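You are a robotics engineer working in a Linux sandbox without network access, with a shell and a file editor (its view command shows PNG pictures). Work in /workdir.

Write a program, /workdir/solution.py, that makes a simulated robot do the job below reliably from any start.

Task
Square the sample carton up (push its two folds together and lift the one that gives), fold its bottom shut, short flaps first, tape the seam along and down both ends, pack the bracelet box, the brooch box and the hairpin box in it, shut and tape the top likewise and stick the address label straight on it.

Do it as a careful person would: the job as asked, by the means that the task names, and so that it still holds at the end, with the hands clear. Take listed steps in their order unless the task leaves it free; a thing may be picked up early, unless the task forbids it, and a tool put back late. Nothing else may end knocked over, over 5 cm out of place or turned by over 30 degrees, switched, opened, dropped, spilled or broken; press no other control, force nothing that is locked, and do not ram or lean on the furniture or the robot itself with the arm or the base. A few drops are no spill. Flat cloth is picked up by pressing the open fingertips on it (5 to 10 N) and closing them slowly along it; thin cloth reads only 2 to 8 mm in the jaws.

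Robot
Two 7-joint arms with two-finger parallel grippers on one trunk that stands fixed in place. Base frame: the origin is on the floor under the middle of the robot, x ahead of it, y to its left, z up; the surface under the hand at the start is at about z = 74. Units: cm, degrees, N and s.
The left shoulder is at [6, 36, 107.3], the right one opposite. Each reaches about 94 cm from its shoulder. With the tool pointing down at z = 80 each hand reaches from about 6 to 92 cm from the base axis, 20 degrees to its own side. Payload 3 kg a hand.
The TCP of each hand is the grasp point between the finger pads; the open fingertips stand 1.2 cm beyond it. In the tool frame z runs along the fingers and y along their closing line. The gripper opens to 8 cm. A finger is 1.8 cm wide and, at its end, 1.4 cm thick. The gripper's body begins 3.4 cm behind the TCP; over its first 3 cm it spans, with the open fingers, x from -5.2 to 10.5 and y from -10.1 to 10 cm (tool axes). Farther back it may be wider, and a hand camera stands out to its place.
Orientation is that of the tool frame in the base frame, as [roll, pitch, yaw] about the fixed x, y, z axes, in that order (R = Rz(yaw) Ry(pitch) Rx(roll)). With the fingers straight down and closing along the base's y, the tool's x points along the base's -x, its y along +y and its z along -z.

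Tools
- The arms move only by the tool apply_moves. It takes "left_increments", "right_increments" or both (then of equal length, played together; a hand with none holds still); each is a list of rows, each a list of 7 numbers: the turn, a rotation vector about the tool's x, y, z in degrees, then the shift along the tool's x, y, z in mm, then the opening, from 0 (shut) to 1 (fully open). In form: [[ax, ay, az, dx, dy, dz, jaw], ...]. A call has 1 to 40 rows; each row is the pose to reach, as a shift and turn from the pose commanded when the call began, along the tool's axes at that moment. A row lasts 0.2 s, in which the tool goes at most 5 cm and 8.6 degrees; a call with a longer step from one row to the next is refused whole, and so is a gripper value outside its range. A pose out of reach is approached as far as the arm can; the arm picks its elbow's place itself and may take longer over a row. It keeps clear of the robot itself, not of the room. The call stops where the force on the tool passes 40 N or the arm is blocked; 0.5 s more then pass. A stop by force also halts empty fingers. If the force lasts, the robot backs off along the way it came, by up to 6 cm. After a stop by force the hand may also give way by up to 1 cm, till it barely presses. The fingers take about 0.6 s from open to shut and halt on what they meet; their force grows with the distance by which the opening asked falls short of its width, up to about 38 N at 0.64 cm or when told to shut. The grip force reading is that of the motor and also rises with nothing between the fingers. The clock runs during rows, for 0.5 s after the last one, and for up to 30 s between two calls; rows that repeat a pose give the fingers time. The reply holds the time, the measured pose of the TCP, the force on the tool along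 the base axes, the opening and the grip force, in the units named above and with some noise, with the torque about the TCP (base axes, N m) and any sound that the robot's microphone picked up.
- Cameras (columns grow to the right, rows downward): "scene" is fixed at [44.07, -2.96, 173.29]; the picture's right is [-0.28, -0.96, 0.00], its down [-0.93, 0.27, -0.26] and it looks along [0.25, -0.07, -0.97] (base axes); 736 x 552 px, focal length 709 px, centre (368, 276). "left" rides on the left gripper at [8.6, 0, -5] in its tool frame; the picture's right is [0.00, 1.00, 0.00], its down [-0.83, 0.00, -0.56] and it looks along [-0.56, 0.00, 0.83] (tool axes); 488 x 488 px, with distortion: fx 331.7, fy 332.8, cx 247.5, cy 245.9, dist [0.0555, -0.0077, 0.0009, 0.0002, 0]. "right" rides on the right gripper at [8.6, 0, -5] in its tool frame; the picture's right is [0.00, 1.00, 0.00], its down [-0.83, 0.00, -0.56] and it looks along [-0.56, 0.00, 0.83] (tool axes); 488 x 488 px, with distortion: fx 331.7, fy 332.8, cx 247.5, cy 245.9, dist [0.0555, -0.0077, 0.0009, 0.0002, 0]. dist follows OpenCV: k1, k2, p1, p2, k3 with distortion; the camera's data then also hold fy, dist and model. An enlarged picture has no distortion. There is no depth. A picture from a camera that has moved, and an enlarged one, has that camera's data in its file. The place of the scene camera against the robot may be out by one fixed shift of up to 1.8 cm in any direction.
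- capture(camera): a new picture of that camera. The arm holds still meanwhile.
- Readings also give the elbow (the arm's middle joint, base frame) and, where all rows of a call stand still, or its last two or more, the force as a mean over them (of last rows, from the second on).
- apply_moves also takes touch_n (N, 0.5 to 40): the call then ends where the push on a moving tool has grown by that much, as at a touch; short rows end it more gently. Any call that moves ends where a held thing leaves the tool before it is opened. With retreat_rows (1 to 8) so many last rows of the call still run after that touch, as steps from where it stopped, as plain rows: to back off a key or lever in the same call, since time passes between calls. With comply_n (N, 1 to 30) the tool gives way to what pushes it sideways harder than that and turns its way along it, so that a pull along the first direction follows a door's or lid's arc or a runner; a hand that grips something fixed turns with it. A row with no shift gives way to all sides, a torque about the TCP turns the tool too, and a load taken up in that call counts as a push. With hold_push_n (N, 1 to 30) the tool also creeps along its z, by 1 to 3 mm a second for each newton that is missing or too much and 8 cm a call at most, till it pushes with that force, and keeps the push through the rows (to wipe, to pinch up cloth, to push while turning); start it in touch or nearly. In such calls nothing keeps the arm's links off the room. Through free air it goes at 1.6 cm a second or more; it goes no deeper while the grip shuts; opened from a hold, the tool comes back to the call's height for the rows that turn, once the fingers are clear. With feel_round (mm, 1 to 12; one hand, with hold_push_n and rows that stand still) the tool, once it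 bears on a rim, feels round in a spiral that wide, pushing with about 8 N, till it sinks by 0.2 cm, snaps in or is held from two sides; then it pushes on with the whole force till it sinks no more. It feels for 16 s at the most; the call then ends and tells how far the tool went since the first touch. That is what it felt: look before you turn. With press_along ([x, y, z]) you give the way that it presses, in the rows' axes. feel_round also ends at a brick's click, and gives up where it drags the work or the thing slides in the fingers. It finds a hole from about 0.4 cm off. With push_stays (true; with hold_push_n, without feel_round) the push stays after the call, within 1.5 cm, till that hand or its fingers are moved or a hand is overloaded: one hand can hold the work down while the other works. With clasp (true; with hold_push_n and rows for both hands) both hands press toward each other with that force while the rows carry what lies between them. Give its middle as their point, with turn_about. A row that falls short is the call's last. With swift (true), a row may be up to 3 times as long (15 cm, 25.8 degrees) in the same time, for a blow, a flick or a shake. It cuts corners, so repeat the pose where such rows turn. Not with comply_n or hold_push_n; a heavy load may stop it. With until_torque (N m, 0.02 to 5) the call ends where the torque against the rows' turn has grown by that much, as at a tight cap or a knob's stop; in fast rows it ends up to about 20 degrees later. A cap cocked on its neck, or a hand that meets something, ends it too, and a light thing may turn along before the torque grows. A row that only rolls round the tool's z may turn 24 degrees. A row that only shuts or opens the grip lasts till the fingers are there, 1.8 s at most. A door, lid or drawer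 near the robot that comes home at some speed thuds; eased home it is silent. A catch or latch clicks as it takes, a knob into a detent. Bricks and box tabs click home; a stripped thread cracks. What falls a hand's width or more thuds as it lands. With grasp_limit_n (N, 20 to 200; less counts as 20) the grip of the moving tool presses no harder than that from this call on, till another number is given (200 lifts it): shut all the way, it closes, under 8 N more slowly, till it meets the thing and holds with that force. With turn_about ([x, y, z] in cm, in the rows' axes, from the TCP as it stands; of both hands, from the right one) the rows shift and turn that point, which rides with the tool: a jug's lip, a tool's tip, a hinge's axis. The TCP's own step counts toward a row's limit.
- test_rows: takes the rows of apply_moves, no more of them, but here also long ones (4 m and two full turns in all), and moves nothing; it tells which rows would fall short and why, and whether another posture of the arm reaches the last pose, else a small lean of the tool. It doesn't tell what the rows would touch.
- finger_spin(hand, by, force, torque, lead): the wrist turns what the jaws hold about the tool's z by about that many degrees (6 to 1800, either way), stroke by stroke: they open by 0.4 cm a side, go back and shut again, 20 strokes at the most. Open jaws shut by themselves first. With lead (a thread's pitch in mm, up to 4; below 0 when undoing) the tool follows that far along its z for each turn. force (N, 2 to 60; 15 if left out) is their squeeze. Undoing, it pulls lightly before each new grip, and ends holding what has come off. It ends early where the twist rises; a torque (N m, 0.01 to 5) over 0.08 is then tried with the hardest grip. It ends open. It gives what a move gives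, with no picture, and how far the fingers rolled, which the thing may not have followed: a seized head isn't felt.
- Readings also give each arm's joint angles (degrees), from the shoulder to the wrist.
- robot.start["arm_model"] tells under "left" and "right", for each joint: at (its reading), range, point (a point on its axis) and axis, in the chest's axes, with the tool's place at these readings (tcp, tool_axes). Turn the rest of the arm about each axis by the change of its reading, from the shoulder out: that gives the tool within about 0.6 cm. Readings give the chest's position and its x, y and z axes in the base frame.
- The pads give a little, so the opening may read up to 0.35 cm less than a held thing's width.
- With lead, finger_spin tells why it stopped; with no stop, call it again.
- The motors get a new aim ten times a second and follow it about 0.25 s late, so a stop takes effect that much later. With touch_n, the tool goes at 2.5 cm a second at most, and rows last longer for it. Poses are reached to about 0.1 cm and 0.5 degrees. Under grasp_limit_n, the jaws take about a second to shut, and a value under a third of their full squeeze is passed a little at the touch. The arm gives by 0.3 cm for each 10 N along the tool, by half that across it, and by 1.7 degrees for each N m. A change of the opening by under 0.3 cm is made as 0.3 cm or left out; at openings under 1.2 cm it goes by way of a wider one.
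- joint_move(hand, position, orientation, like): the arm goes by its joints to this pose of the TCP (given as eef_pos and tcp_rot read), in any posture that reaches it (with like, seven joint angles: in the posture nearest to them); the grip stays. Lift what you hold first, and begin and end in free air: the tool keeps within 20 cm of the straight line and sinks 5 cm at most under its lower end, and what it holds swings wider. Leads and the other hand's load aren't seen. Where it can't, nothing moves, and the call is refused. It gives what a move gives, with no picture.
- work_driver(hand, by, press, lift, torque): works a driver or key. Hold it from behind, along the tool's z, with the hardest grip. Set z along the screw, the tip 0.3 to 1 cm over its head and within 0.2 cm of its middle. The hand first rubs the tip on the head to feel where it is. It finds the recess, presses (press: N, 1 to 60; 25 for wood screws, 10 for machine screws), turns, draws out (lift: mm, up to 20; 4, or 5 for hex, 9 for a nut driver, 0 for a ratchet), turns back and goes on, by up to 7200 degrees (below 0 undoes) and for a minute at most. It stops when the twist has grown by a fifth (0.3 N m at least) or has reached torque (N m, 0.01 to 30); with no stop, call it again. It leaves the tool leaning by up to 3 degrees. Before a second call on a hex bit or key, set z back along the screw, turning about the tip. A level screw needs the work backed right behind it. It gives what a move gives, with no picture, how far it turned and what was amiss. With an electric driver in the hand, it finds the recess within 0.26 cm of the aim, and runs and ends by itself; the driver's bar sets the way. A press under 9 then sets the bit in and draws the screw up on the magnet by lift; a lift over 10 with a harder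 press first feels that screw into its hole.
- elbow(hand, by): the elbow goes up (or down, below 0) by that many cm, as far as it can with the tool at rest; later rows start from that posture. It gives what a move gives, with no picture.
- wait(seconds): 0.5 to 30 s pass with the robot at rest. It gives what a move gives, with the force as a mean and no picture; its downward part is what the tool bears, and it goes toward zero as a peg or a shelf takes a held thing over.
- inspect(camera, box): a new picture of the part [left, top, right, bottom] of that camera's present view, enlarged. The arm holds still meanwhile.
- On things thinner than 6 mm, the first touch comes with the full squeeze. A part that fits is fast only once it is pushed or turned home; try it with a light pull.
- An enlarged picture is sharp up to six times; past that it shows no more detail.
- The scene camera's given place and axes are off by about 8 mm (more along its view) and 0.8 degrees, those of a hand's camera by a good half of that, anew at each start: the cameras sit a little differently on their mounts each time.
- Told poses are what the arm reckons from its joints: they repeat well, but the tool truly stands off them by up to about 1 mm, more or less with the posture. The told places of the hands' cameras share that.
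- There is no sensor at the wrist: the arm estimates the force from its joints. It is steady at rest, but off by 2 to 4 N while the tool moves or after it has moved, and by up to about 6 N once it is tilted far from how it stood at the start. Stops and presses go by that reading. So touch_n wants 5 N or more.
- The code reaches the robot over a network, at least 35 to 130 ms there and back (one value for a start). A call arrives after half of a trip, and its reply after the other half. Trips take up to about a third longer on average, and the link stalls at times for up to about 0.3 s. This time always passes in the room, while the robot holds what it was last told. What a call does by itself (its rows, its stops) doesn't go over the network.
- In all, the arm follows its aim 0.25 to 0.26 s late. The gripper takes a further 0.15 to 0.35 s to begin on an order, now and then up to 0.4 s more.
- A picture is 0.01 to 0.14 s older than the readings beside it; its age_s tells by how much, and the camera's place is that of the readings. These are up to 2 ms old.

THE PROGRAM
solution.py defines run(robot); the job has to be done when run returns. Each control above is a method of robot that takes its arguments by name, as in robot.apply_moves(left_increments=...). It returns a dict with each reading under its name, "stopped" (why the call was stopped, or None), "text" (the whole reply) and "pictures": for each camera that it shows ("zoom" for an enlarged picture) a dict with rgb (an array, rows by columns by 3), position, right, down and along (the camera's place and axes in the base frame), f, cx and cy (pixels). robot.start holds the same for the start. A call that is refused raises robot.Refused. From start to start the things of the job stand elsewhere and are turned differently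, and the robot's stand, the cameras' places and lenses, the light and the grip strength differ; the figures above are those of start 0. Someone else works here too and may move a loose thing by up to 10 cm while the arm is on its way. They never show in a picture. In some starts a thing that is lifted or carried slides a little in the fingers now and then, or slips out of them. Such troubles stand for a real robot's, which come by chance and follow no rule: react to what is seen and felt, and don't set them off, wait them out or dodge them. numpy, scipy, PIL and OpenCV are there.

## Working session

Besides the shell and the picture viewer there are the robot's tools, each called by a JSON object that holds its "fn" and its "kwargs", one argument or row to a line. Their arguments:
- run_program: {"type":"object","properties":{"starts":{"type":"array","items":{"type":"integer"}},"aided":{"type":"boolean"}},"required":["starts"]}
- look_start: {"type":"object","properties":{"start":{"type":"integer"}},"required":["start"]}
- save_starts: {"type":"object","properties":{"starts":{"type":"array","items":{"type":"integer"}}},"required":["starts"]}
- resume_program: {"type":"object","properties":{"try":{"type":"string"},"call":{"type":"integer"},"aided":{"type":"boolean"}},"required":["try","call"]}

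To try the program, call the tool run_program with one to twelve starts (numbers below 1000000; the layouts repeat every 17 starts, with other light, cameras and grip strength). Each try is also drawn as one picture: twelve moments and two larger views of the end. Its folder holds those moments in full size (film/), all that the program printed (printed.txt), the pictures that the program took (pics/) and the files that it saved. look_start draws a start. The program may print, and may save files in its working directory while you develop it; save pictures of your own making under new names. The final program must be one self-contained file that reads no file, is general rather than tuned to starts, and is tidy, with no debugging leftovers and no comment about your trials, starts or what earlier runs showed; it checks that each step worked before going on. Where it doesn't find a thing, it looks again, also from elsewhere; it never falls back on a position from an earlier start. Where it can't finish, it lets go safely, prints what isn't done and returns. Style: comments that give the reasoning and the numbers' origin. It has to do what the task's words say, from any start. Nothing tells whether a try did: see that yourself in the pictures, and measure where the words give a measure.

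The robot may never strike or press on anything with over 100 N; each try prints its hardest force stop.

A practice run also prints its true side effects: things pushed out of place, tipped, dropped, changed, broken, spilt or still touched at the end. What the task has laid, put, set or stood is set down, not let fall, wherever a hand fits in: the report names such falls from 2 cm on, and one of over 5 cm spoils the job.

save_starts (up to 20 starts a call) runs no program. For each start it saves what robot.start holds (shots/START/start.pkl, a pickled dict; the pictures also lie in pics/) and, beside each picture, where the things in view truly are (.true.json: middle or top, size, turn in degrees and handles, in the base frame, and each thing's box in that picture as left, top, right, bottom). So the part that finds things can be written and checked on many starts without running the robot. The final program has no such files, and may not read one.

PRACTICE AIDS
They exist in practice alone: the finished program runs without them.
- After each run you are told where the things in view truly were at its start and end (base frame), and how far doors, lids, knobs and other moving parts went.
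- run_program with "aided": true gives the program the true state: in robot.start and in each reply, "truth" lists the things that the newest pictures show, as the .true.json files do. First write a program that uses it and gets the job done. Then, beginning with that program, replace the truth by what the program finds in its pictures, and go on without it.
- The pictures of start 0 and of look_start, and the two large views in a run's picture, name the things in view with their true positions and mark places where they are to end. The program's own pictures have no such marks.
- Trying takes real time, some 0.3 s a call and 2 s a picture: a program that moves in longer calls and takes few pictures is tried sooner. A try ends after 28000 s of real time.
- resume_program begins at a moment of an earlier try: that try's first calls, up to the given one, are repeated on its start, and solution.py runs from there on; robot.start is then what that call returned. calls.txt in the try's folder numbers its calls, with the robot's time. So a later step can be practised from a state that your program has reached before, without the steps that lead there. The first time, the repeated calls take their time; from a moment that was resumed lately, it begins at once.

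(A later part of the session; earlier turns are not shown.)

View /workdir/view/tab.jpg

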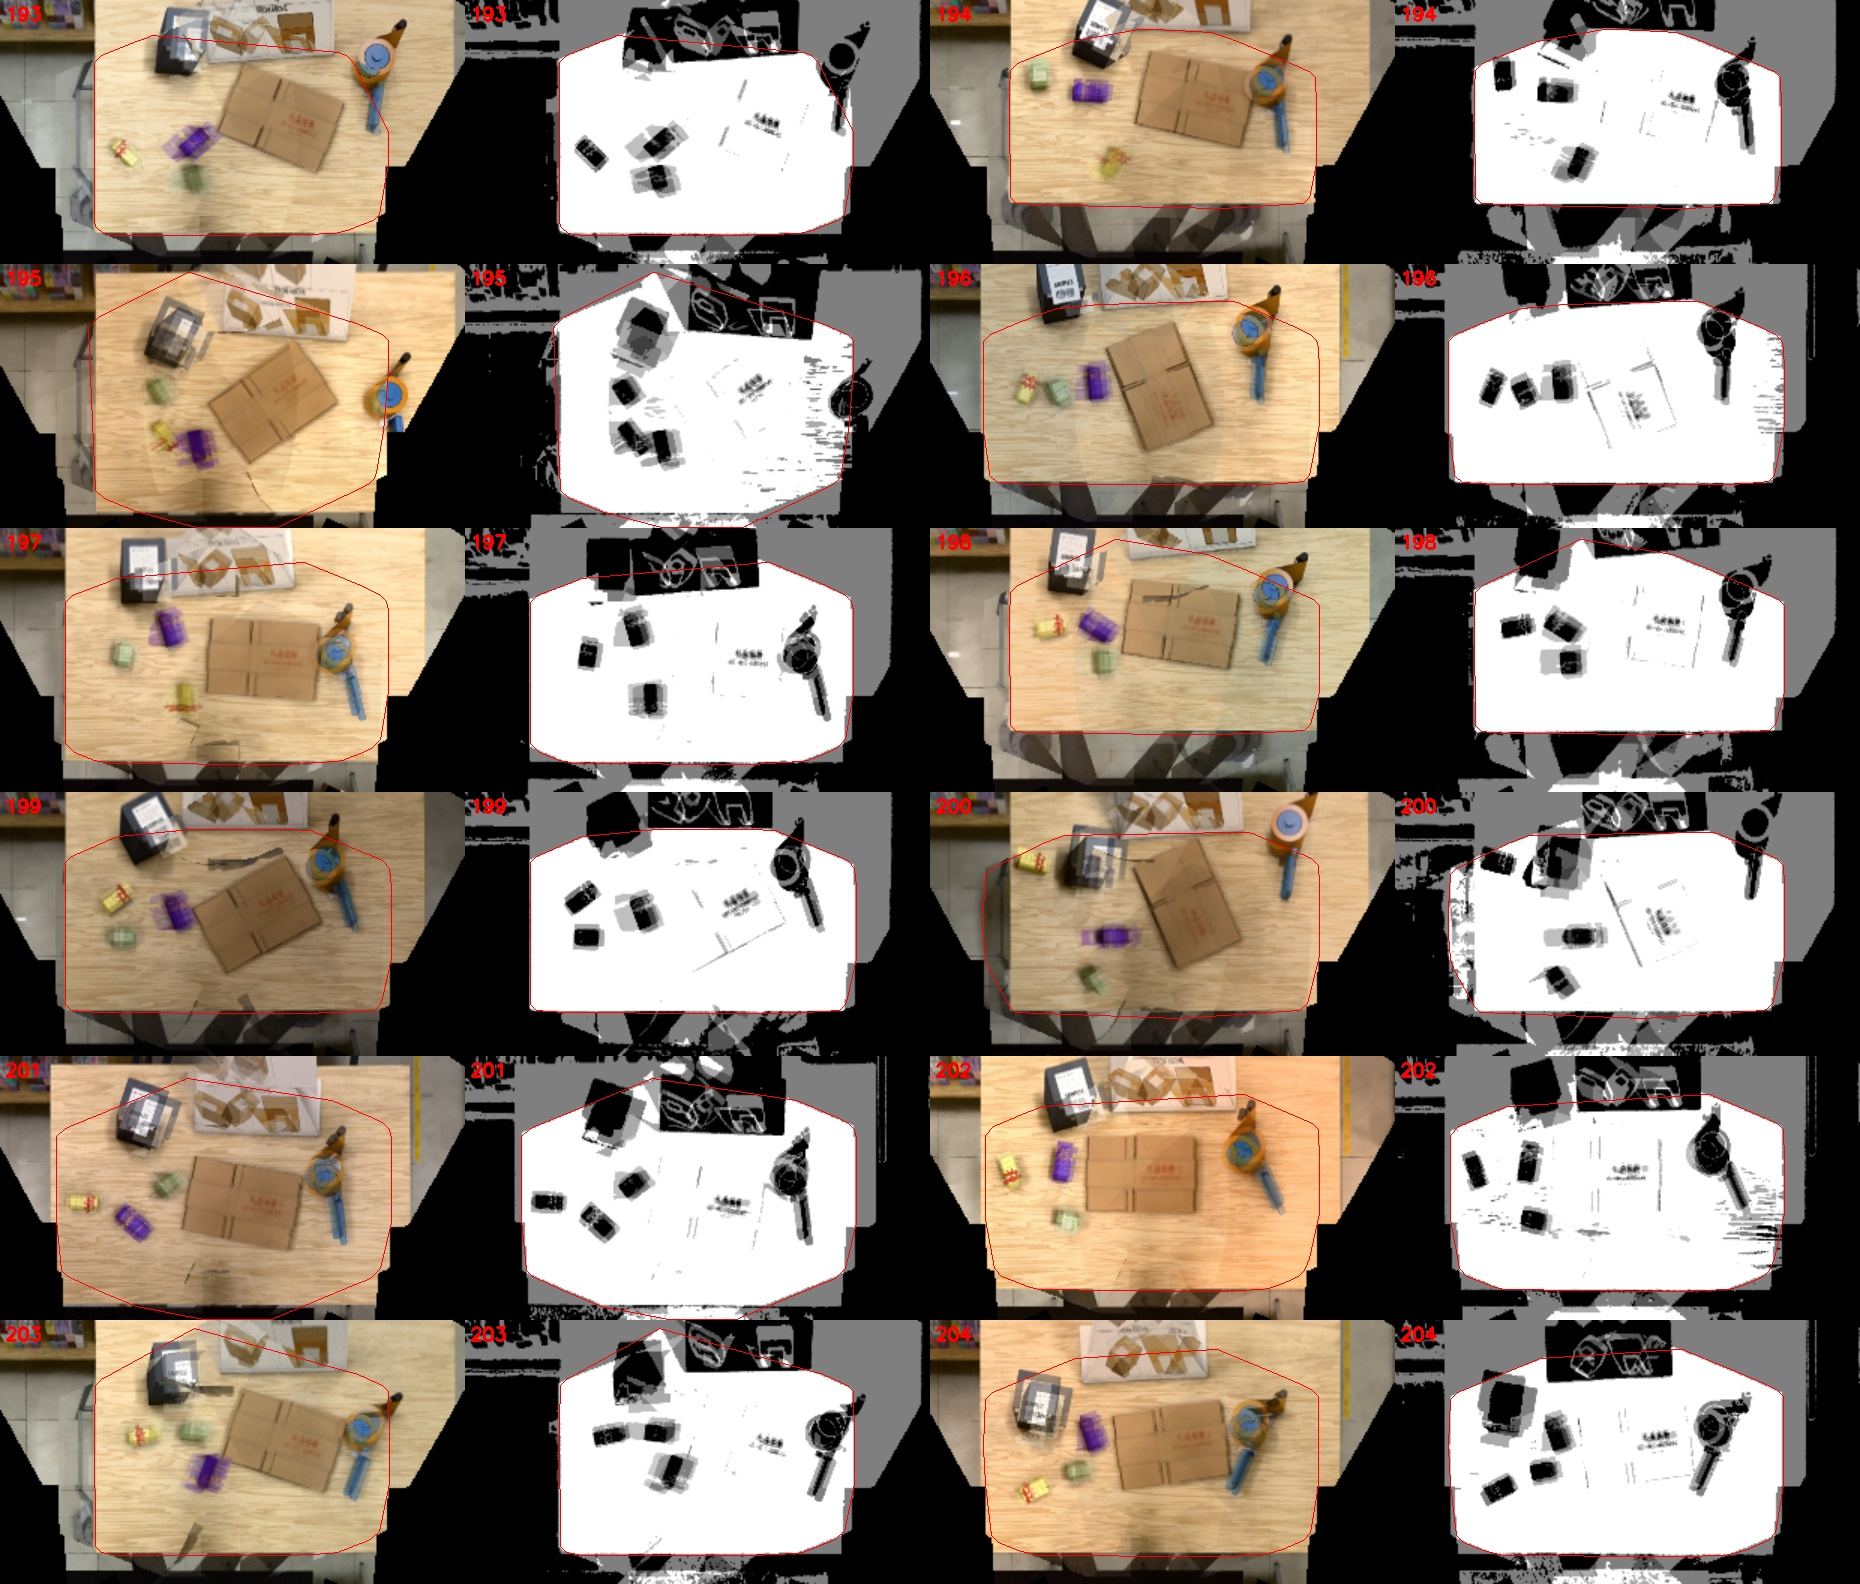

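```bash
cd /workdir; ls; grep -n "def find_table" -A60 src/c_eyes.py; cat tools/t_table.py 2>/dev/null || cat t_table.py
```

```text
__pycache__
base.py
dev.py
drops.py
exp.py
keep
kin.py
pics
pipe.py
prog.py
runs
shots
solution.py
src
start0
tools
view
283:    def find_table(self, views):
284-        """The table is the largest area of wood, with the carton on it."""
285-        (plan, wood), (_, card) = (self.shares(views, colour, TABLE) for colour in ('wood', 'card'))
286-        parts, _ = ndimage.label(ndimage.binary_opening(ndimage.gaussian_filter(wood + card, 1) > 0.6, iterations=4))
287-        top = plan.points[parts == np.bincount(parts[parts > 0]).argmax()][:, :2]
288-        self.table = ConvexHull(np.vstack([top, self.table.points[self.table.vertices]]) if self.table else top)
289-
290-    def margin(self, points):
291-        """How far each point is from the nearest edge of the table; below 0 beyond it."""
292-        edges = self.table.equations
293-        return -(points[..., :2] @ edges[:, :2].T + edges[:, 2]).max(axis=-1)
294-
295-    def accept(self, what, found, edges, colour=-1.0):
296-        if found.edges < edges or found.colour < colour:
297-            raise Snag(f'{what} is not to be seen')
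298-        return found.values
299-
300-    def likeliest(self, what, views, shape_of, searches):
301-        """Of what the searches find, the one whose edges the views bear out best."""
302-        def support(candidate):
303-            overlay = Overlay(views, lambda values: shape_of(candidate), np.zeros(1), 0.08)
304-            return overlay.scores(np.zeros((1, 1)))[0, 0] / overlay.length
305-        found = []
306-        for search in searches:
307-            with contextlib.suppress(Snag):
308-                found.append(search())
309-        if not found:
310-            raise Snag(f'{what} is not to be seen')
311-        return max(found, key=support)
312-
313-    def locate(self, what, views, shape, z, guess=None, mark=0 * X, period=360, least=(0.3, 0.25)):
314-        """The pose of a shape that lies level at height z. The search starts from patches of its colour.
315-
316-        `mark` is the middle of the largest such patch in the shape's axes. Where a thing really lies, it has
317-        about 1.5 times the `least` shares of edges and colour; elsewhere the edges come to 0.1.
318-        """
319-        plan, share = self.shares(views, shape.colour, z + shape.spots[0, 2])
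320-        density = ndimage.gaussian_filter(share, 5) - ndimage.gaussian_filter(share, 16)    # no wide areas
321-        density *= np.where(self.margin(plan.points) > -6, 1, 0.2)      # the room has all colours
322-        starts = []
323-        if guess:
324-            starts.append((*guess.place(mark)[:2], guess.heading))
325-            density *= np.linalg.norm(plan.points[..., :2] - starts[0][:2], axis=2) < 18
326-        for _ in range(1 if guess else 4):
327-            seed = plan.points.reshape(-1, 3)[density.argmax()]
328-            density *= np.linalg.norm(plan.points - seed, axis=2) > 12
329-            # From near by, too little of a long thing shows to tell its ends apart.
330-            headings = guess.heading + np.arange(-60, 91, 30) if guess else range(0, period, 30)
331-            starts += [(*seed[:2], heading) for heading in headings]
332-
333-        def pose_of(values):
334-            return lying_at((*values[:2], z), values[2]) @ lying_at(-level(mark), 0)
335-        found = fit(views, lambda values: shape.at(pose_of(values)), starts, (4, 4, 18))
336-        pose = pose_of(self.accept(what, found, *least))
337-        return lying_at(pose.p, guess.heading + wrap(pose.heading - guess.heading, period)) if guess else pose
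338-
339-    def box(self, name, views, guess=None):
340-        return self.locate(f'the {name} box', views, box_shape(name), TABLE + BOXES[name][2] / 2, guess, period=180)
341-
342-    def fallen_box(self, name, views):
343-        """After a fall a box may also stand on a long side, with its lid facing either way."""
import sys; sys.path.insert(0,'/workdir/tools')
from pv import *
from multiprocessing import Pool
def one(run):
    fs=files(run); e=Eyes(None); V=[view(f,e) for f in fs[:6]]
    try: e.calibrate(V)
    except Snag as s: print(run,s)
    for v in V: v.__dict__.pop('colours',None)
    e.find_table(V)
    (plan, wood), (_, card) = (e.shares(V, colour, TABLE) for colour in ('wood', 'card'))
    laid=[plan.lay(v,v.shades,90) for v in V]
    sh=sum(s*ok[...,None] for s,ok in laid)/np.maximum(sum(ok for _,ok in laid),1)[...,None]
    g=sh[...,0]-(sh[...,1]+sh[...,2])/3; rgb=np.exp(np.dstack([g+sh[...,2],g,g+sh[...,1]]))-8
    a=np.uint8(np.clip(rgb,0,255)); b=np.uint8(np.dstack([wood+card]*3)*255)
    ims=[]
    for im in (a,b):
        im=cv2.resize(im,None,fx=1.5,fy=1.5); pts=((e.table.points[e.table.vertices]-(20,-100))*3)[:,::-1]
        cv2.polylines(im,[np.int32(pts)],True,(0,0,255),1); im=im[::-1,::-1].copy(); cv2.putText(im,run[-3:],(5,20),0,.6,(0,0,255),2); ims.append(im)
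    ys=[max([y for y in np.arange(0,60,.5) if e.margin(vec(x,y,0))>0] or [0]) for x in (45,55,65,75)]
    return np.hstack(ims),run,ys,{h:c.wood.round(2) for h,c in e.cameras.items()}
if __name__=='__main__':
    runs=sorted(os.path.basename(r) for p in sys.argv[1:] for r in glob.glob(f'/workdir/runs/{p}*'))
    R=Pool(2).map(one,[r for r in runs if len(files(r))>20])
    for r in R: print(int(r[1][-3:])%17,*r[1:])
    ims=[r[0] for r in R][:12]
    if len(ims)%2: ims.append(ims[0]*0)
    cv2.imwrite('/workdir/view/tab.jpg',np.vstack([np.hstack(ims[i:i+2]) for i in range(0,len(ims),2)]))
```

View /workdir/view/tab.jpg

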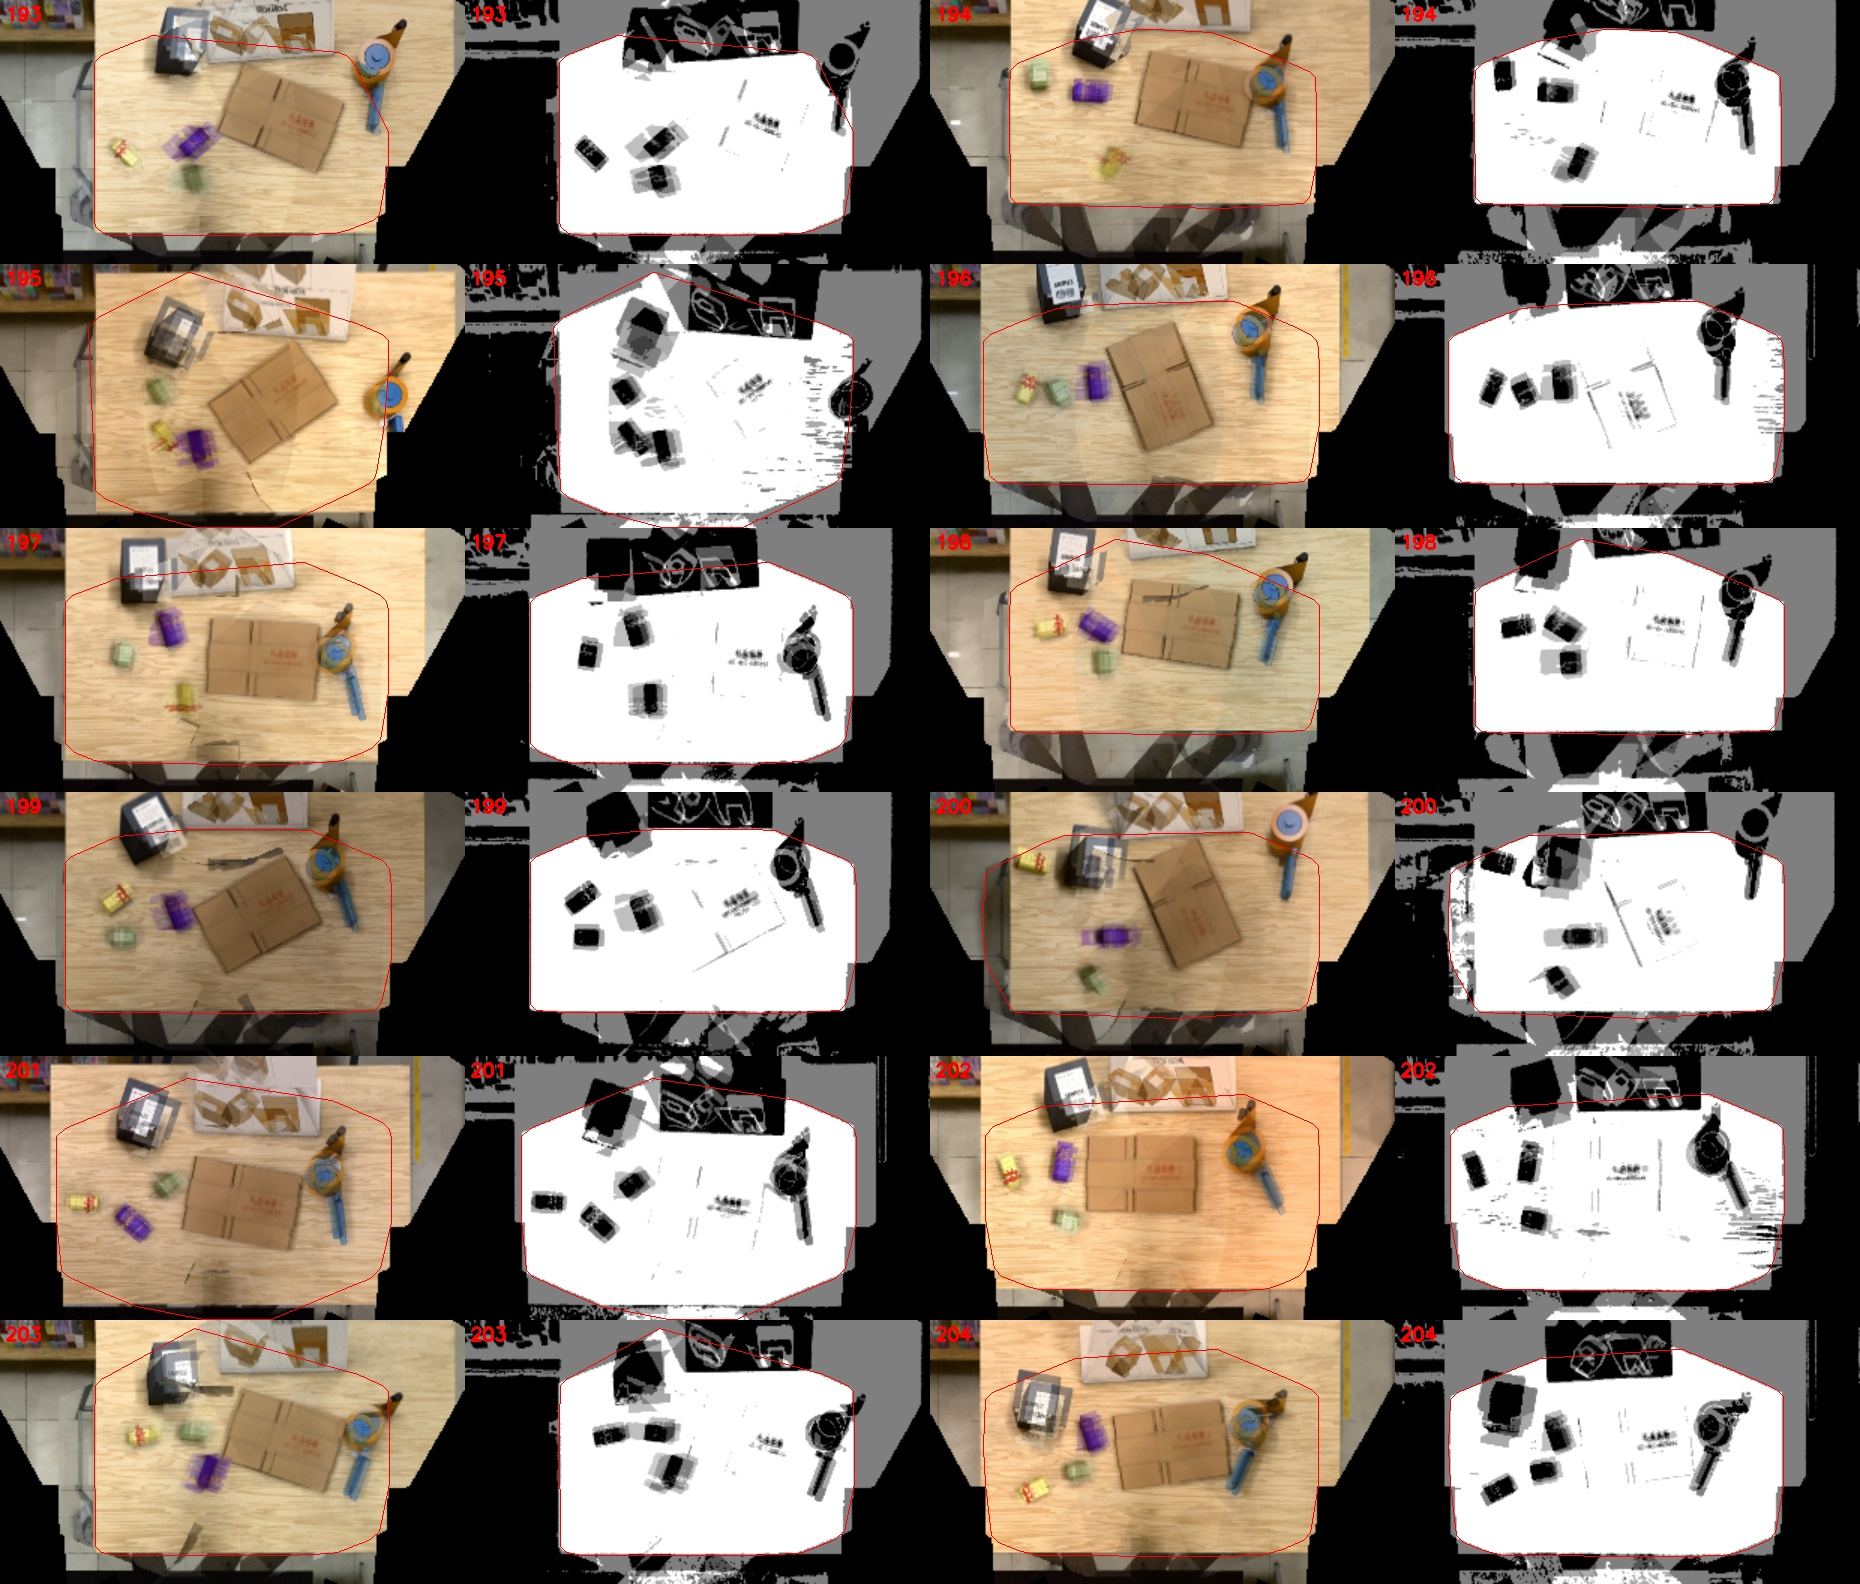

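```bash
cd /workdir; sed -n 1,300p src/c_eyes.py
```

```text
# ---------------------------------------------------------------- pictures

@dataclass
class Camera:
    """What is learnt about a hand's camera: its mount's error, in its own axes, and the table's tint as it sees it."""
    mount: Pose = field(default_factory=lambda: lying_at((0, 0, 0), 0))
    wood: np.ndarray = field(default_factory=lambda: vec(0.17, -0.3))


class View:
    """An undistorted picture from a hand's camera, with the camera's calibrated pose."""

    def __init__(self, picture, hand, tool_pose, camera):
        self.hand, self.tool, self.camera = hand, tool_pose, camera
        self.focal, self.centre = vec(picture['f'], picture.get('fy', picture['f'])), vec(picture['cx'], picture['cy'])
        K = np.array([[self.focal[0], 0, self.centre[0]], [0, self.focal[1], self.centre[1]], [0, 0, 1]])
        self.size = picture['rgb'].shape[1::-1]
        maps = cv2.initUndistortRectifyMap(K, vec(*picture.get('dist', [0] * 5)), None, K, self.size, cv2.CV_32FC1)
        rgb = cv2.remap(picture['rgb'], *maps, cv2.INTER_CUBIC, borderMode=cv2.BORDER_REPLICATE).astype(np.float32)
        axes = Rotation.from_matrix(np.column_stack([picture[axis] for axis in ('right', 'down', 'along')]))
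        self.told = Pose(vec(*picture['position']), axes.as_matrix())
        # Pixels that show the room, and not the picture's rim or the hand's own fingers.
        usable = cv2.remap(np.ones(self.size[::-1], np.uint8), *maps, cv2.INTER_NEAREST)
        self.filled = cv2.erode(usable, np.ones((5, 5)), borderValue=0).astype(np.float32)
        for side in (-1, 1):
            finger = [(x, side * (tool_pose.gap / 2 + y), z) for x in (-1.1, 1.1)
                      for y, z in ((-0.1, 1.3), (1.6, 1.3), (0, -4.5), (3.4, -4.5))]
            cv2.fillConvexPoly(usable, cv2.convexHull(self.project(tool_pose.place(finger)).astype(np.int32)), 0)
        self.usable = cv2.erode(usable, np.ones((9, 9)), borderValue=0).astype(np.float32)
        red, green, blue = np.log(rgb + 8).transpose(2, 0, 1)
        self.shades = np.dstack([(red + green + blue) / 3, red - green, blue - green])
        self.cue_maps = {}

    @property
    def pose(self):
        return self.told @ self.camera.mount

    def of_fingers(self):
        """The same picture with the fingers in it, from the camera's told place in the tool's axes."""
        view = copy.copy(self)
        view.told, view.camera, view.usable, view.cue_maps = self.tool.inverse() @ self.told, Camera(), self.filled, {}
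        return view

    def colours(self):
        """For each pixel, the nearest colour of the palette."""
        tint = cv2.GaussianBlur(self.shades, (0, 0), 1)[..., 1:] - self.camera.wood
        return np.uint8(np.argmin([((tint - colour) ** 2) @ (1, 0.4) for colour in PALETTE.values()], axis=0))

    def shows(self, colour):
        shown = self.colours == list(PALETTE).index(colour)
        if colour == 'white':       # the grey floor has the same tint, but is darker than the table
            shown &= self.shades[..., 0] > np.median(self.shades[..., 0])
        return shown.astype(np.float32)

    def cues(self, blur, colour):
        """For each pixel its edge, as a vector at twice the angle of the edge's normal, and the share of a colour.

        Twice the angle makes an edge count the same whichever side is the darker. The vector is nearly
        1 long on the crest of any clear edge, so that no single strong edge outweighs the rest.
        """
        if (blur, colour) not in self.cue_maps:
            # A map takes 3 MB, so only the latest few for this colour are kept.
            self.cue_maps = dict([(key, cues) for key, cues in self.cue_maps.items() if key[1] == colour][-3:])
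            smooth = cv2.GaussianBlur(self.shades, (0, 0), blur) * np.float32([1, 2, 1.3])
            dx, dy = (cv2.Sobel(smooth, -1, *way) * (blur / 8) for way in ((1, 0), (0, 1)))
            edge = np.dstack([(dx * dx - dy * dy).sum(axis=2), 2 * (dx * dy).sum(axis=2)])
            strength = np.sqrt(np.linalg.norm(edge, axis=2)) + 1e-6
            crest = cv2.dilate(strength, np.ones((2 * round(1.5 * blur) + 1,) * 2))
            cues = np.dstack([edge / (strength * (crest + 0.04))[..., None],
                              cv2.GaussianBlur(self.shows(colour), (0, 0), blur)])
            self.cue_maps[blur, colour] = cues * self.usable[..., None]
        return self.cue_maps[blur, colour]

    def project(self, points):
        pose = self.pose
        local = (points - pose.p) @ pose.R
        return local[..., :2] / np.maximum(local[..., 2:], 0.5) * self.focal + self.centre

    def on_plane(self, pixels, z):
        """Where these pixels' rays meet the level plane at height z."""
        pose, flat = self.pose, (np.asarray(pixels) - self.centre) / self.focal
        rays = np.concatenate([flat, np.ones_like(flat[..., :1])], axis=-1) @ pose.R.T
        return pose.p + rays * (z - pose.p[2]) / np.minimum(rays[..., 2:], -1e-3)

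    @staticmethod
    def read(image, pixels):
        """An image's values at pixels given in an array of rows by columns."""
        return cv2.remap(image, np.clip(pixels, -9, 9999).astype(np.float32), None, cv2.INTER_LINEAR)

    def sees(self, pixels):
        return self.read(self.usable, pixels) > 0.5


class Plan:
    """A level grid over the table, onto which views are laid."""

    def __init__(self, z, step, low=(15, -110), high=(115, 60)):
        x, y = np.meshgrid(np.arange(low[0], high[0], step), np.arange(low[1], high[1], step), indexing='ij')
        self.points, self.step = np.dstack([x, y, np.full_like(x, z)]), step

    def lay(self, view, image, farthest=75):
        """The image on this grid, and where the view covers it."""
        pixels = view.project(self.points)
        near = np.linalg.norm(self.points - view.pose.p, axis=2) < farthest
        return view.read(image, pixels), view.sees(pixels) & near


class Overlay:
    """A shape laid over views. It scores how well the shape would fit them with slightly other parameters."""

    def __init__(self, views, shape_of, values, blur):
        def points_of(shape):
            return np.vstack([np.mean(shape.strokes(), axis=0), shape.spots])
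        self.values, shape = values, shape_of(values)
        points, (starts, ends) = points_of(shape), shape.strokes()
        # The points at the present values, then how they move with each parameter.
        motion = np.array([points] + [(points_of(shape_of(values + step)) - points) / 0.1
                                      for step in 0.1 * np.eye(len(values))])
        self.layers, self.length = [], 1e-6
        for view in views:
            pose = view.pose
            seen = view.sees(view.project(points)[None])[0] & ~shape.hides(points, pose.p)
            if seen.sum() < 5:
                continue
            du, dv = (view.project(ends) - view.project(starts)).T
            length = np.hypot(du, dv) + 1e-9
            weights = np.zeros((len(points), 3))
            weights[:len(starts), :2] = np.column_stack([dv * dv - du * du, -2 * du * dv]) / length[:, None]
            self.length += length[seen[:len(starts)]].sum()
            weights[len(starts):, 2] = 0.5 * length[seen[:len(starts)]].sum() / max(len(shape.spots), 1)
            local = motion[:, seen] @ pose.R
            local[0] -= pose.p @ pose.R
            pixels = max(1.0, round(blur * view.focal[0] / np.median(local[0, :, 2])))
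            self.layers.append((view, view.cues(pixels, shape.colour), np.float32(local), np.float32(weights[seen])))

    def scores(self, trials):
        """For each trial: the length in pixels that lies on the pictures' edges, and the like for the colour."""
        offsets = np.column_stack([np.ones(len(trials)), trials - self.values]).astype(np.float32)
        total = np.zeros((len(trials), 3))
        for view, cues, local, weights in self.layers:
            at = np.tensordot(offsets, local, 1)
            pixels = at[..., :2] / np.maximum(at[..., 2:], 0.5) * np.float32(view.focal) + np.float32(view.centre)
            total += np.einsum('tpc,pc->tc', view.read(cues, pixels), weights)
        return np.column_stack([total[:, 0] + total[:, 1], total[:, 2]])


@dataclass
class Fit:
    values: np.ndarray
    score: float
    edges: float        # the share of the shape's visible edges that the pictures bear out
    colour: float       # the share of its spots that have its colour


def fit(views, shape_of, starts, spread, keep=4, blurs=(0.6, 0.25, 0.08)):
    """The parameters, within `spread` of one of the starts, at which a shape fits the views best.

    Trials strewn over blurred pictures give a few candidates; each is then narrowed down on ever sharper ones.
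    """
    random, spread = np.random.default_rng(0), np.asarray(spread, float)
    candidates = []
    for start in starts:
        overlay = Overlay(views, shape_of, np.asarray(start, float), blurs[0])
        # Things are mostly where they were expected, so half of the trials stay near the start.
        reach = np.repeat([1, 0.25], 3000 // max(2, len(starts)))[:, None] * spread
        trials = start + reach * random.uniform(-1, 1, reach.shape)
        candidates += zip(overlay.scores(trials).sum(axis=1), trials)
    candidates, fits = [values for _, values in sorted(candidates, key=lambda c: -c[0])], []
    while candidates and len(fits) < keep:
        values = candidates[0]
        candidates = [other for other in candidates[:200] if np.abs((other - values) / spread).max() > 0.3]
        for blur in blurs:
            overlay = Overlay(views, shape_of, values, blur)
            # A step moves the shape's points by about as much as the pictures are blurred.
            levers = [np.linalg.norm(local[1:], axis=2).max(axis=1) for *_, local, _ in overlay.layers]
            lever = np.max(levers or [1], axis=0)
            scatter = np.diag(np.minimum((blur + 0.1) / (lever + 1e-6), spread / 2) ** 2) * 2
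            for _ in range(7):
                trials = random.multivariate_normal(values, scatter, 120)
                best = trials[np.argsort(-overlay.scores(trials).sum(axis=1))[:15]]
                scatter = 0.4 * scatter + 0.6 * (best - values).T @ (best - values) / len(best)
                values = best.mean(axis=0)
        overlay = Overlay(views, shape_of, values, 0.08)
        (edges, colour), length = overlay.scores(values[None])[0], overlay.length
        fits.append(Fit(values, edges + colour - 0.15 * length, edges / length, 2 * colour / length))
    return max(fits, key=lambda f: f.score)


class Eyes:
    def __init__(self, arms):
        self.arms = arms
        self.cameras = {hand: Camera() for hand in HANDS}
        self.table = None       # the convex hull of what has been seen of it

    def look(self, *hands):
        arms = self.arms
        return [View(arms.call('capture', camera=hand)['pictures'][hand], hand, arms.pose(hand), self.cameras[hand])
                for hand in hands]

    # ------------------------------------------------------------ calibration

    def learn_wood(self, views):
        """Before the robot lie mostly bare table and the flat carton. Wood is the tint that explains most of both."""
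        plan = Plan(TABLE, 2, (42, -75), (78, 18))
        for hand, camera in self.cameras.items():
            laid = [plan.lay(view, cv2.blur(view.shades, (15, 15))) for view in views if view.hand == hand]
            tints = np.vstack([shades[seen][:, 1:] for shades, seen in laid])
            wood, card = ((np.abs(tints - (tints + np.float32(PALETTE[colour]))[:, None]) < slack).all(axis=2)
                          for colour, slack in (('wood', (0.015, 0.04)), ('card', (0.04, 0.09))))
            camera.wood = tints[wood[(wood.sum(axis=1) + 0.6 * card.sum(axis=1)).argmax()]].mean(axis=0)

    def grain_matches(self, views, reach):
        """Pairs of pixels in two views that show the same spot of the table's grain."""
        plan, half = Plan(TABLE, 0.15), 16
        far = half + round(reach / plan.step)
        laid = []
        for view in views:
            shades, seen = plan.lay(view, view.shades, 60)
            grain = cv2.GaussianBlur(shades[..., 0], (0, 0), 0.8) - cv2.GaussianBlur(shades[..., 0], (0, 0), 5)
            # Only bare wood is at the table's height. The flat carton is redder by 0.09 or more.
            bare = (np.abs(cv2.blur(shades, (12, 12))[..., 1:] - view.camera.wood) < (0.05, 0.15)).all(axis=2)
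            laid.append((view, grain, cv2.erode((seen & bare).astype(np.uint8), np.ones((2 * half + 5,) * 2))))
        matches = []
        for (one, grain, seen), (two, other, also) in itertools.combinations(laid, 2):
            pairs = []
            for i, j in np.argwhere((seen & also)[far:-far:16, far:-far:16]) * 16 + far:
                likeness = cv2.matchTemplate(other[i - far:i + far + 1, j - far:j + far + 1],
                                             grain[i - half:i + half + 1, j - half:j + half + 1], cv2.TM_CCOEFF_NORMED)
                _, best, _, (col, row) = cv2.minMaxLoc(likeness)
                if best > 0.7 and 0 < min(row, col) and max(row, col) < len(likeness) - 1:
                    peak = [at + (c - a) / (2 * (2 * b - a - c) + 1e-9) for at, (a, b, c) in (
                        (row, likeness[row - 1:row + 2, col]), (col, likeness[row, col - 1:col + 2]))]
                    pairs.append((plan.points[i, j], plan.points[i, j] + vec(*peak, far - half) * plan.step
                                  - (far - half) * plan.step))
            if pairs:
                here, there = np.swapaxes(pairs, 0, 1)
                matches.append((one, one.project(here), two, two.project(there)))
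        return matches

    def calibrate(self, views):
        """Correct each camera's mount: the fingers show how it is shifted, the table's grain how it is turned."""
        tcp = {}        # in the camera's axes: where the TCP should be, and where the picture has it
        for hand in HANDS:
            own = [view.of_fingers() for view in views if view.hand == hand]
            # Their edges are only 0.5 cm apart, and would run together in the usual blur.
            found = fit(own, lambda p: FINGERS.at(lying_at(p, 0)), [0 * X], (1.3, 1, 1.5), 12, (0.15, 0.08))
            shift = self.accept(f'the {hand} gripper', found, 0.4)
            tcp[hand] = own[0].told.inverse().place([0 * X, shift])

        def misfit(turns):
            for hand, turn in zip(HANDS, turns.reshape(2, 3)):
                R = Rotation.from_rotvec(turn, degrees=True).as_matrix()
                self.cameras[hand].mount = Pose(tcp[hand][0] - R @ tcp[hand][1], R)
            gaps = [(one.on_plane(here, TABLE) - two.on_plane(there, TABLE))[:, :2]
                    for one, here, two, there in matches]
            return np.concatenate(gaps + [0.05 * turns.reshape(3, 2)]).ravel()
        turns, matches = np.zeros(6), []
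        misfit(turns)
        self.learn_wood(views)
        # A degree on either mount adds up to 2 cm on the table.
        for reach, scale in ((2.1, 0.3), (0.8, 0.06)):
            matches = self.grain_matches(views, reach)
            turns = least_squares(misfit, turns, loss='cauchy', f_scale=scale).x
        misfit(turns)
        for hand in HANDS:
            agreeing = sum((np.linalg.norm(one.on_plane(here, TABLE) - two.on_plane(there, TABLE), axis=1) < 0.25).sum()
                           for one, here, two, there in matches if hand in (one.hand, two.hand))
            if agreeing < 40:
                raise Snag(f'the {hand} camera could not be calibrated on the table')

    # ------------------------------------------------------------ finding things

    @staticmethod
    def shares(views, colour, z):
        """A plan at height z and, on it, the share of the views that show this colour."""
        plan = Plan(z, 0.5, (20, -100), (108, 55))
        shown, seen = np.swapaxes([plan.lay(view, view.shows(colour), 90) for view in views], 0, 1)
        return plan, (shown * seen).sum(axis=0) / np.maximum(seen.sum(axis=0), min(2, len(views)))

    def find_table(self, views):
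        """The table is the largest area of wood, with the carton on it."""
        (plan, wood), (_, card) = (self.shares(views, colour, TABLE) for colour in ('wood', 'card'))
        parts, _ = ndimage.label(ndimage.binary_opening(ndimage.gaussian_filter(wood + card, 1) > 0.6, iterations=4))
        top = plan.points[parts == np.bincount(parts[parts > 0]).argmax()][:, :2]
        self.table = ConvexHull(np.vstack([top, self.table.points[self.table.vertices]]) if self.table else top)

    def margin(self, points):
        """How far each point is from the nearest edge of the table; below 0 beyond it."""
        edges = self.table.equations
        return -(points[..., :2] @ edges[:, :2].T + edges[:, 2]).max(axis=-1)

    def accept(self, what, found, edges, colour=-1.0):
        if found.edges < edges or found.colour < colour:
            raise Snag(f'{what} is not to be seen')
        return found.values

    def likeliest(self, what, views, shape_of, searches):
```

```bash
cd /workdir; cat src/b_things.py
```

```text
# ---------------------------------------------------------------- the things' shapes

@dataclass
class Shape:
    """What a camera sees of a thing: solid blocks (pose of the middle, size), further lines, spots of one colour.

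    covers are blocks that only hide what lies behind them.
    """
    blocks: list
    lines: list = ()
    colour: str = 'wood'
    spots: np.ndarray = field(default_factory=lambda: np.zeros((0, 3)))
    covers: list = ()

    def at(self, pose):
        return Shape([(pose @ block, size) for block, size in self.blocks], [pose.place(line) for line in self.lines],
                     self.colour, pose.place(self.spots), [(pose @ block, size) for block, size in self.covers])

    def strokes(self):
        """The two ends of every short piece of the edges."""
        lines = [pose.place(line) for pose, size in self.blocks for line in block_edges(*size)] + list(self.lines)
        return np.vstack([line[:-1] for line in lines]), np.vstack([line[1:] for line in lines])

    def hides(self, points, eye):
        """Whether a block lies between each point and the eye."""
        hidden = np.zeros(len(points), bool)
        for pose, size in (*self.blocks, *self.covers):
            start, ray, half = (points - pose.p) @ pose.R, (eye - points) @ pose.R + 1e-9, np.asarray(size) / 2 - 0.02
            crossings = np.sort([(-half - start) / ray, (half - start) / ray], axis=0)
            hidden |= np.maximum(crossings[0].max(axis=1), 0) < np.minimum(crossings[1].min(axis=1), 1)
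        return hidden


@functools.cache
def block_edges(*size):
    return [np.linspace(corner, corner + size[axis] * np.eye(3)[axis], round(size[axis]) + 1)
            for corner in np.array(list(itertools.product((-0.5, 0.5), repeat=3))) * size
            for axis in range(3) if corner[axis] < 0 and size[axis] > 1]


def block(middle, size):
    return lying_at(middle, 0), size


def ring(middle, radius, start=0, end=360):
    angles = np.linspace(start, end, round(radius * (end - start) / 45) + 5)
    return np.array([middle + radius * direction(angle) for angle in angles])


def polygon(corners):
    return np.vstack([np.linspace(a, b, round(np.linalg.norm(b - a)) + 1)
                      for a, b in zip(corners, corners[1:] + corners[:1])])


def spots(middle, length, width, count=6):
    steps = np.linspace(-0.5, 0.5, count)
    return np.array([middle + vec(length * x, width * y, 0) for x in steps for y in steps])


# Colours, as the logarithms of red over green and of blue over green, less those of the table's wood.
PALETTE = {'wood': (0, 0), 'card': (0.11, -0.17), 'print': (0.32, -0.23), 'tape': (0.24, -0.68), 'red': (1.0, 0),
           'white': (-0.13, 0.26), 'blue': (-0.48, 0.62), 'bracelet': (0.3, 1.1), 'brooch': (-0.21, 0.03),
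           'hairpin': (-0.09, -0.19)}
# The light in the carton is brown, so there only the red tells the green lid from the yellow one. From, to:
SHADED_LIDS = {'bracelet': ((0, 0.7), (1.3, 3)), 'brooch': ((-0.35, -0.4), (-0.125, 0.15)),
               'hairpin': ((-0.1, -0.9), (0.01, -0.22))}

# The carton, measured between the middles of its card: hinge to hinge, wall height, flap length, thickness.
LONG, WIDE, WALL, FLAP, CARD = 22.36, 15.36, 9.6, 7.5, 0.36
SHORT_FLAPS, LONG_FLAPS = ('left', 'right'), ('near', 'far')

# Gift boxes: length, width, height. A box's axes run along these three from its middle.
BOXES = {'bracelet': vec(10.5, 5.0, 3.2), 'brooch': vec(7.5, 5.2, 3.6), 'hairpin': vec(9.5, 4.4, 3.0)}

# The tape gun's axes: from the handle's middle toward the nose, to the roll's side, and away from the steel plate.
ROLL, ROLLER = vec(13.0, 2.65, 0), vec(23.2, -3.2, 0)       # their middles; the radii are 5.35 and 1.2
NOSE_TIP = vec(24.4, 0, -2.9)       # how far the nose and the plate stand out
TAIL = vec(-3.4, 0, 0)
HANDLE = block((0.7, 0, 0), (12.85, 2.0, 2.45))
PLATE = polygon([vec(u, v, -2.9) for u, v in ((5.3, 4), (16, 4), (24.2, -3.2), (23.5, -4.2), (19, -3.1), (5.3, -1.55))])
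GUN_BODY = block((14.85, 1.8, -0.25), (19.1, 12.4, 5.3))
GUN_OUTLINE = np.vstack([ring(ROLL, 5.35), PLATE, np.linspace(-5.7 * X, 5 * X, 6)])
GUN_LEVEL = TABLE + 2.9     # the handle's height when it lies on its plate

# Its blue parts are the handle and the roll's hub. Three crossed blocks stand for the round roll.
GUN = Shape(blocks=[HANDLE],
            lines=[ring(ROLL + w * Z, radius) for w in (2.4, -2.4) for radius in (5.35, 3.64)]
            + [ring(ROLLER + (0.3, 0.1, 2.4), 1.2), PLATE],
            colour='blue',
            spots=np.vstack([spots(ROLL + 2.4 * Z, 4.4, 4.4, 4)]
                            + [spots(out * Z, 10, 1, 4) @ turned(X, angle)
                               for angle, out in ((0, 1.25), (90, 1.02), (180, 1.25), (270, 1.02))]),
            covers=[(lying_at(ROLL, angle), (7.5, 7.5, 4.8)) for angle in (0, 30, 60)]
            + [block((11, 1.2, -2.7), (11.4, 5.5, 0.4))])
# Seen from ahead, the tape's two edges on their way to the roller.
GUN_NOSE = Shape([], [np.linspace((19, -4.2, w), (23.2, -4.4, w), 9) for w in (-2.4, 2.4)], 'tape',
                 spots(0 * X, 2.5, 4, 4) @ turned(X, 90) + (21.8, -4.4, 0))


def on_its_plate(gun):
    return gun.R[2, 2] > cosd(5) and gun.p[2] < GUN_LEVEL + 1


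def gun_grip(slide=0.0, turn=0.0):
    """The hand's pose in the gun's axes. It leans so that the handle's tail bears on it: the gun is nose-heavy.

    The jaws leave the gun free to slide along itself and to turn about that tail.
    """
    tail = vec(-3.2, 0, 1.2)
    return Pose(tail + slide * X, turned(Y, turn)) @ Pose(vec(5.27, 0, 0.08) - tail, tool(X, 27, X))


# The label lies on its feeder and overhangs it. Its axes: from its middle away from the overhang, to the left, up.
LABEL, FEEDER = vec(11.4, 7.6), vec(11.8, 12.0, 7.5)
BARE_LABEL = Shape([block((0, 0, 0), (11.6, 7.7, 0.06))], (), 'white', spots(0.05 * Z, 10.4, 6.6))
FED_LABEL = replace(BARE_LABEL, blocks=BARE_LABEL.blocks + [block((3.05, 0, -3.87), (10.75, 11.8, 7.25))])

# The leaflet is a tent of card. Its axes: from the middle of its front edge to the back, to the left, up.
PANEL = Pose(vec(4.82, 0, 13.25), turned(Y, -70))
LEAFLET = Shape([(PANEL, (28.2, 42, 0.1))], (), 'white', PANEL.place(spots(0.1 * Z, 26, 40, 12)))

# The open fingers' sharp edges, in the tool's axes: the tip, both sides of the light back, and the dark pad's foot.
FINGERS = Shape([], [np.linspace(*np.multiply(ends, (1, side, 1)), 12) for side in (-1, 1) for ends in (
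    ((0.9, 4.2, 1), (0.9, 5.3, 1)), ((0.9, 4.9, 0.9), (0.9, 4.9, -0.5)), ((0.9, 5.4, 0.9), (0.9, 5.4, -0.5)),
    ((0.9, 4.9, -0.5), (-0.9, 4.9, -0.5)))])


def box_shape(name, on_side=False):
    """A box shows its lid, which ends half a centimetre over the table. It has its colour all round."""
    length, width, height = BOXES[name]
    if on_side:
        top = spots(width / 2 * Z, length - 1, height - 1) @ turned(X, 90)
    else:
        top = spots(height / 2 * Z, length - 1, width - 1)
    return Shape([block((0, 0, 0.2), (length, width, height - 0.6))], (), name, top)


@dataclass
class Carton:
    """Where the carton is and how it is folded.

    It lies (on a long wall), stands bottom up (on its open top flaps) or stands upright (on its shut bottom).
    a runs along the seam from the left end to the right one, n across it to the far side.
    skew is the angle from a to the end walls. flaps are the upper four: 0 stands open, 90 is shut.
    """
    c: np.ndarray
    heading: float
    stage: str = 'lying'
    skew: float = 2.0
    flaps: dict = field(default_factory=lambda: dict.fromkeys(SHORT_FLAPS + LONG_FLAPS, 0.0))

    @property
    def a(self):
        return direction(self.heading)

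    @property
    def n(self):
        return direction(self.heading + 90)

    @property
    def rim(self):
        """Height of the long flaps' hinges; the short flaps hinge one thickness lower."""
        return TABLE + WALL + (FLAP + 0.1 if self.stage == 'bottom up' else CARD / 2)

    @property
    def height(self):
        if self.stage == 'lying':
            return TABLE + CARD + WIDE * sind(self.skew)
        return self.rim + FLAP * max(0, *(cosd(angle) for angle in self.flaps.values()))

    @property
    def loose(self):
        """The angles that may have changed and that can be seen."""
        if self.skew < 80:
            return ('skew',)
        return LONG_FLAPS if self.flaps['near'] > 20 else ('skew',) + SHORT_FLAPS + LONG_FLAPS

    def inward(self, side):
        return {'left': self.a, 'right': -self.a, 'near': self.n, 'far': -self.n}[side]

    def folded(self, **flaps):
        return replace(self, flaps={**self.flaps, **flaps})

    def shape(self):
        """Four walls with a flap at either end; the hinges between the walls lie on their inner faces."""
        lower = 90 if self.stage == 'upright' else 0
        across, blocks = direction(self.skew), []
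        for side, along, middle, length in (('near', X, -7.5 * across, 22), ('far', -X, 7.5 * across, 22),
                                            ('left', -across, -11 * X, 15), ('right', across, 11 * X, 15)):
            inward = np.cross(Z, along)
            wall = Pose(middle - CARD / 2 * inward, np.column_stack([along, inward, Z]))
            height = WALL - 2 * CARD * (side in SHORT_FLAPS)
            blocks.append((wall, (length - 0.2, CARD, height)))
            for up, angle in ((1, self.flaps[side]), (-1, lower)):
                hinge = Pose(up * height / 2 * Z, turned(X, -up * angle))
                blocks.append((wall @ hinge @ lying_at(up * FLAP / 2 * Z, 0), (length - 2 * CARD, CARD, FLAP)))
        if self.stage == 'lying':
            # The far wall is on top and shows its print.
            return Shape(blocks, (), 'print', spots(0 * X, 9, 4) @ turned(X, 90) + 7.5 * across + CARD * Y).at(
                Pose(self.c + (TABLE + CARD + 7.5 * sind(self.skew)) * Z, np.column_stack([self.a, Z, -self.n])))
        return Shape(blocks).at(lying_at(self.c + (self.rim - WALL / 2) * Z, self.heading))

    def solids(self):
        """Blocks that a hand has to keep clear of."""
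        size = vec(LONG + CARD, WIDE + CARD, self.rim - TABLE)
        body = [(lying_at(self.c + (TABLE + size[2] / 2) * Z, self.heading), size)] if self.skew > 80 else []
        return self.shape().blocks + body

    def on_flap(self, side, angle, out, face):
        """A point on a flap at this angle, `out` from its hinge, on its inner (1) or outer (-1) face."""
        m = self.inward(side)
        along, normal = m * sind(angle) + Z * cosd(angle), m * cosd(angle) - Z * sind(angle)
        hinge = self.c - (WIDE if side in LONG_FLAPS else LONG) / 2 * m + self.rim * Z
        return hinge + out * along + face * CARD / 2 * normal
```

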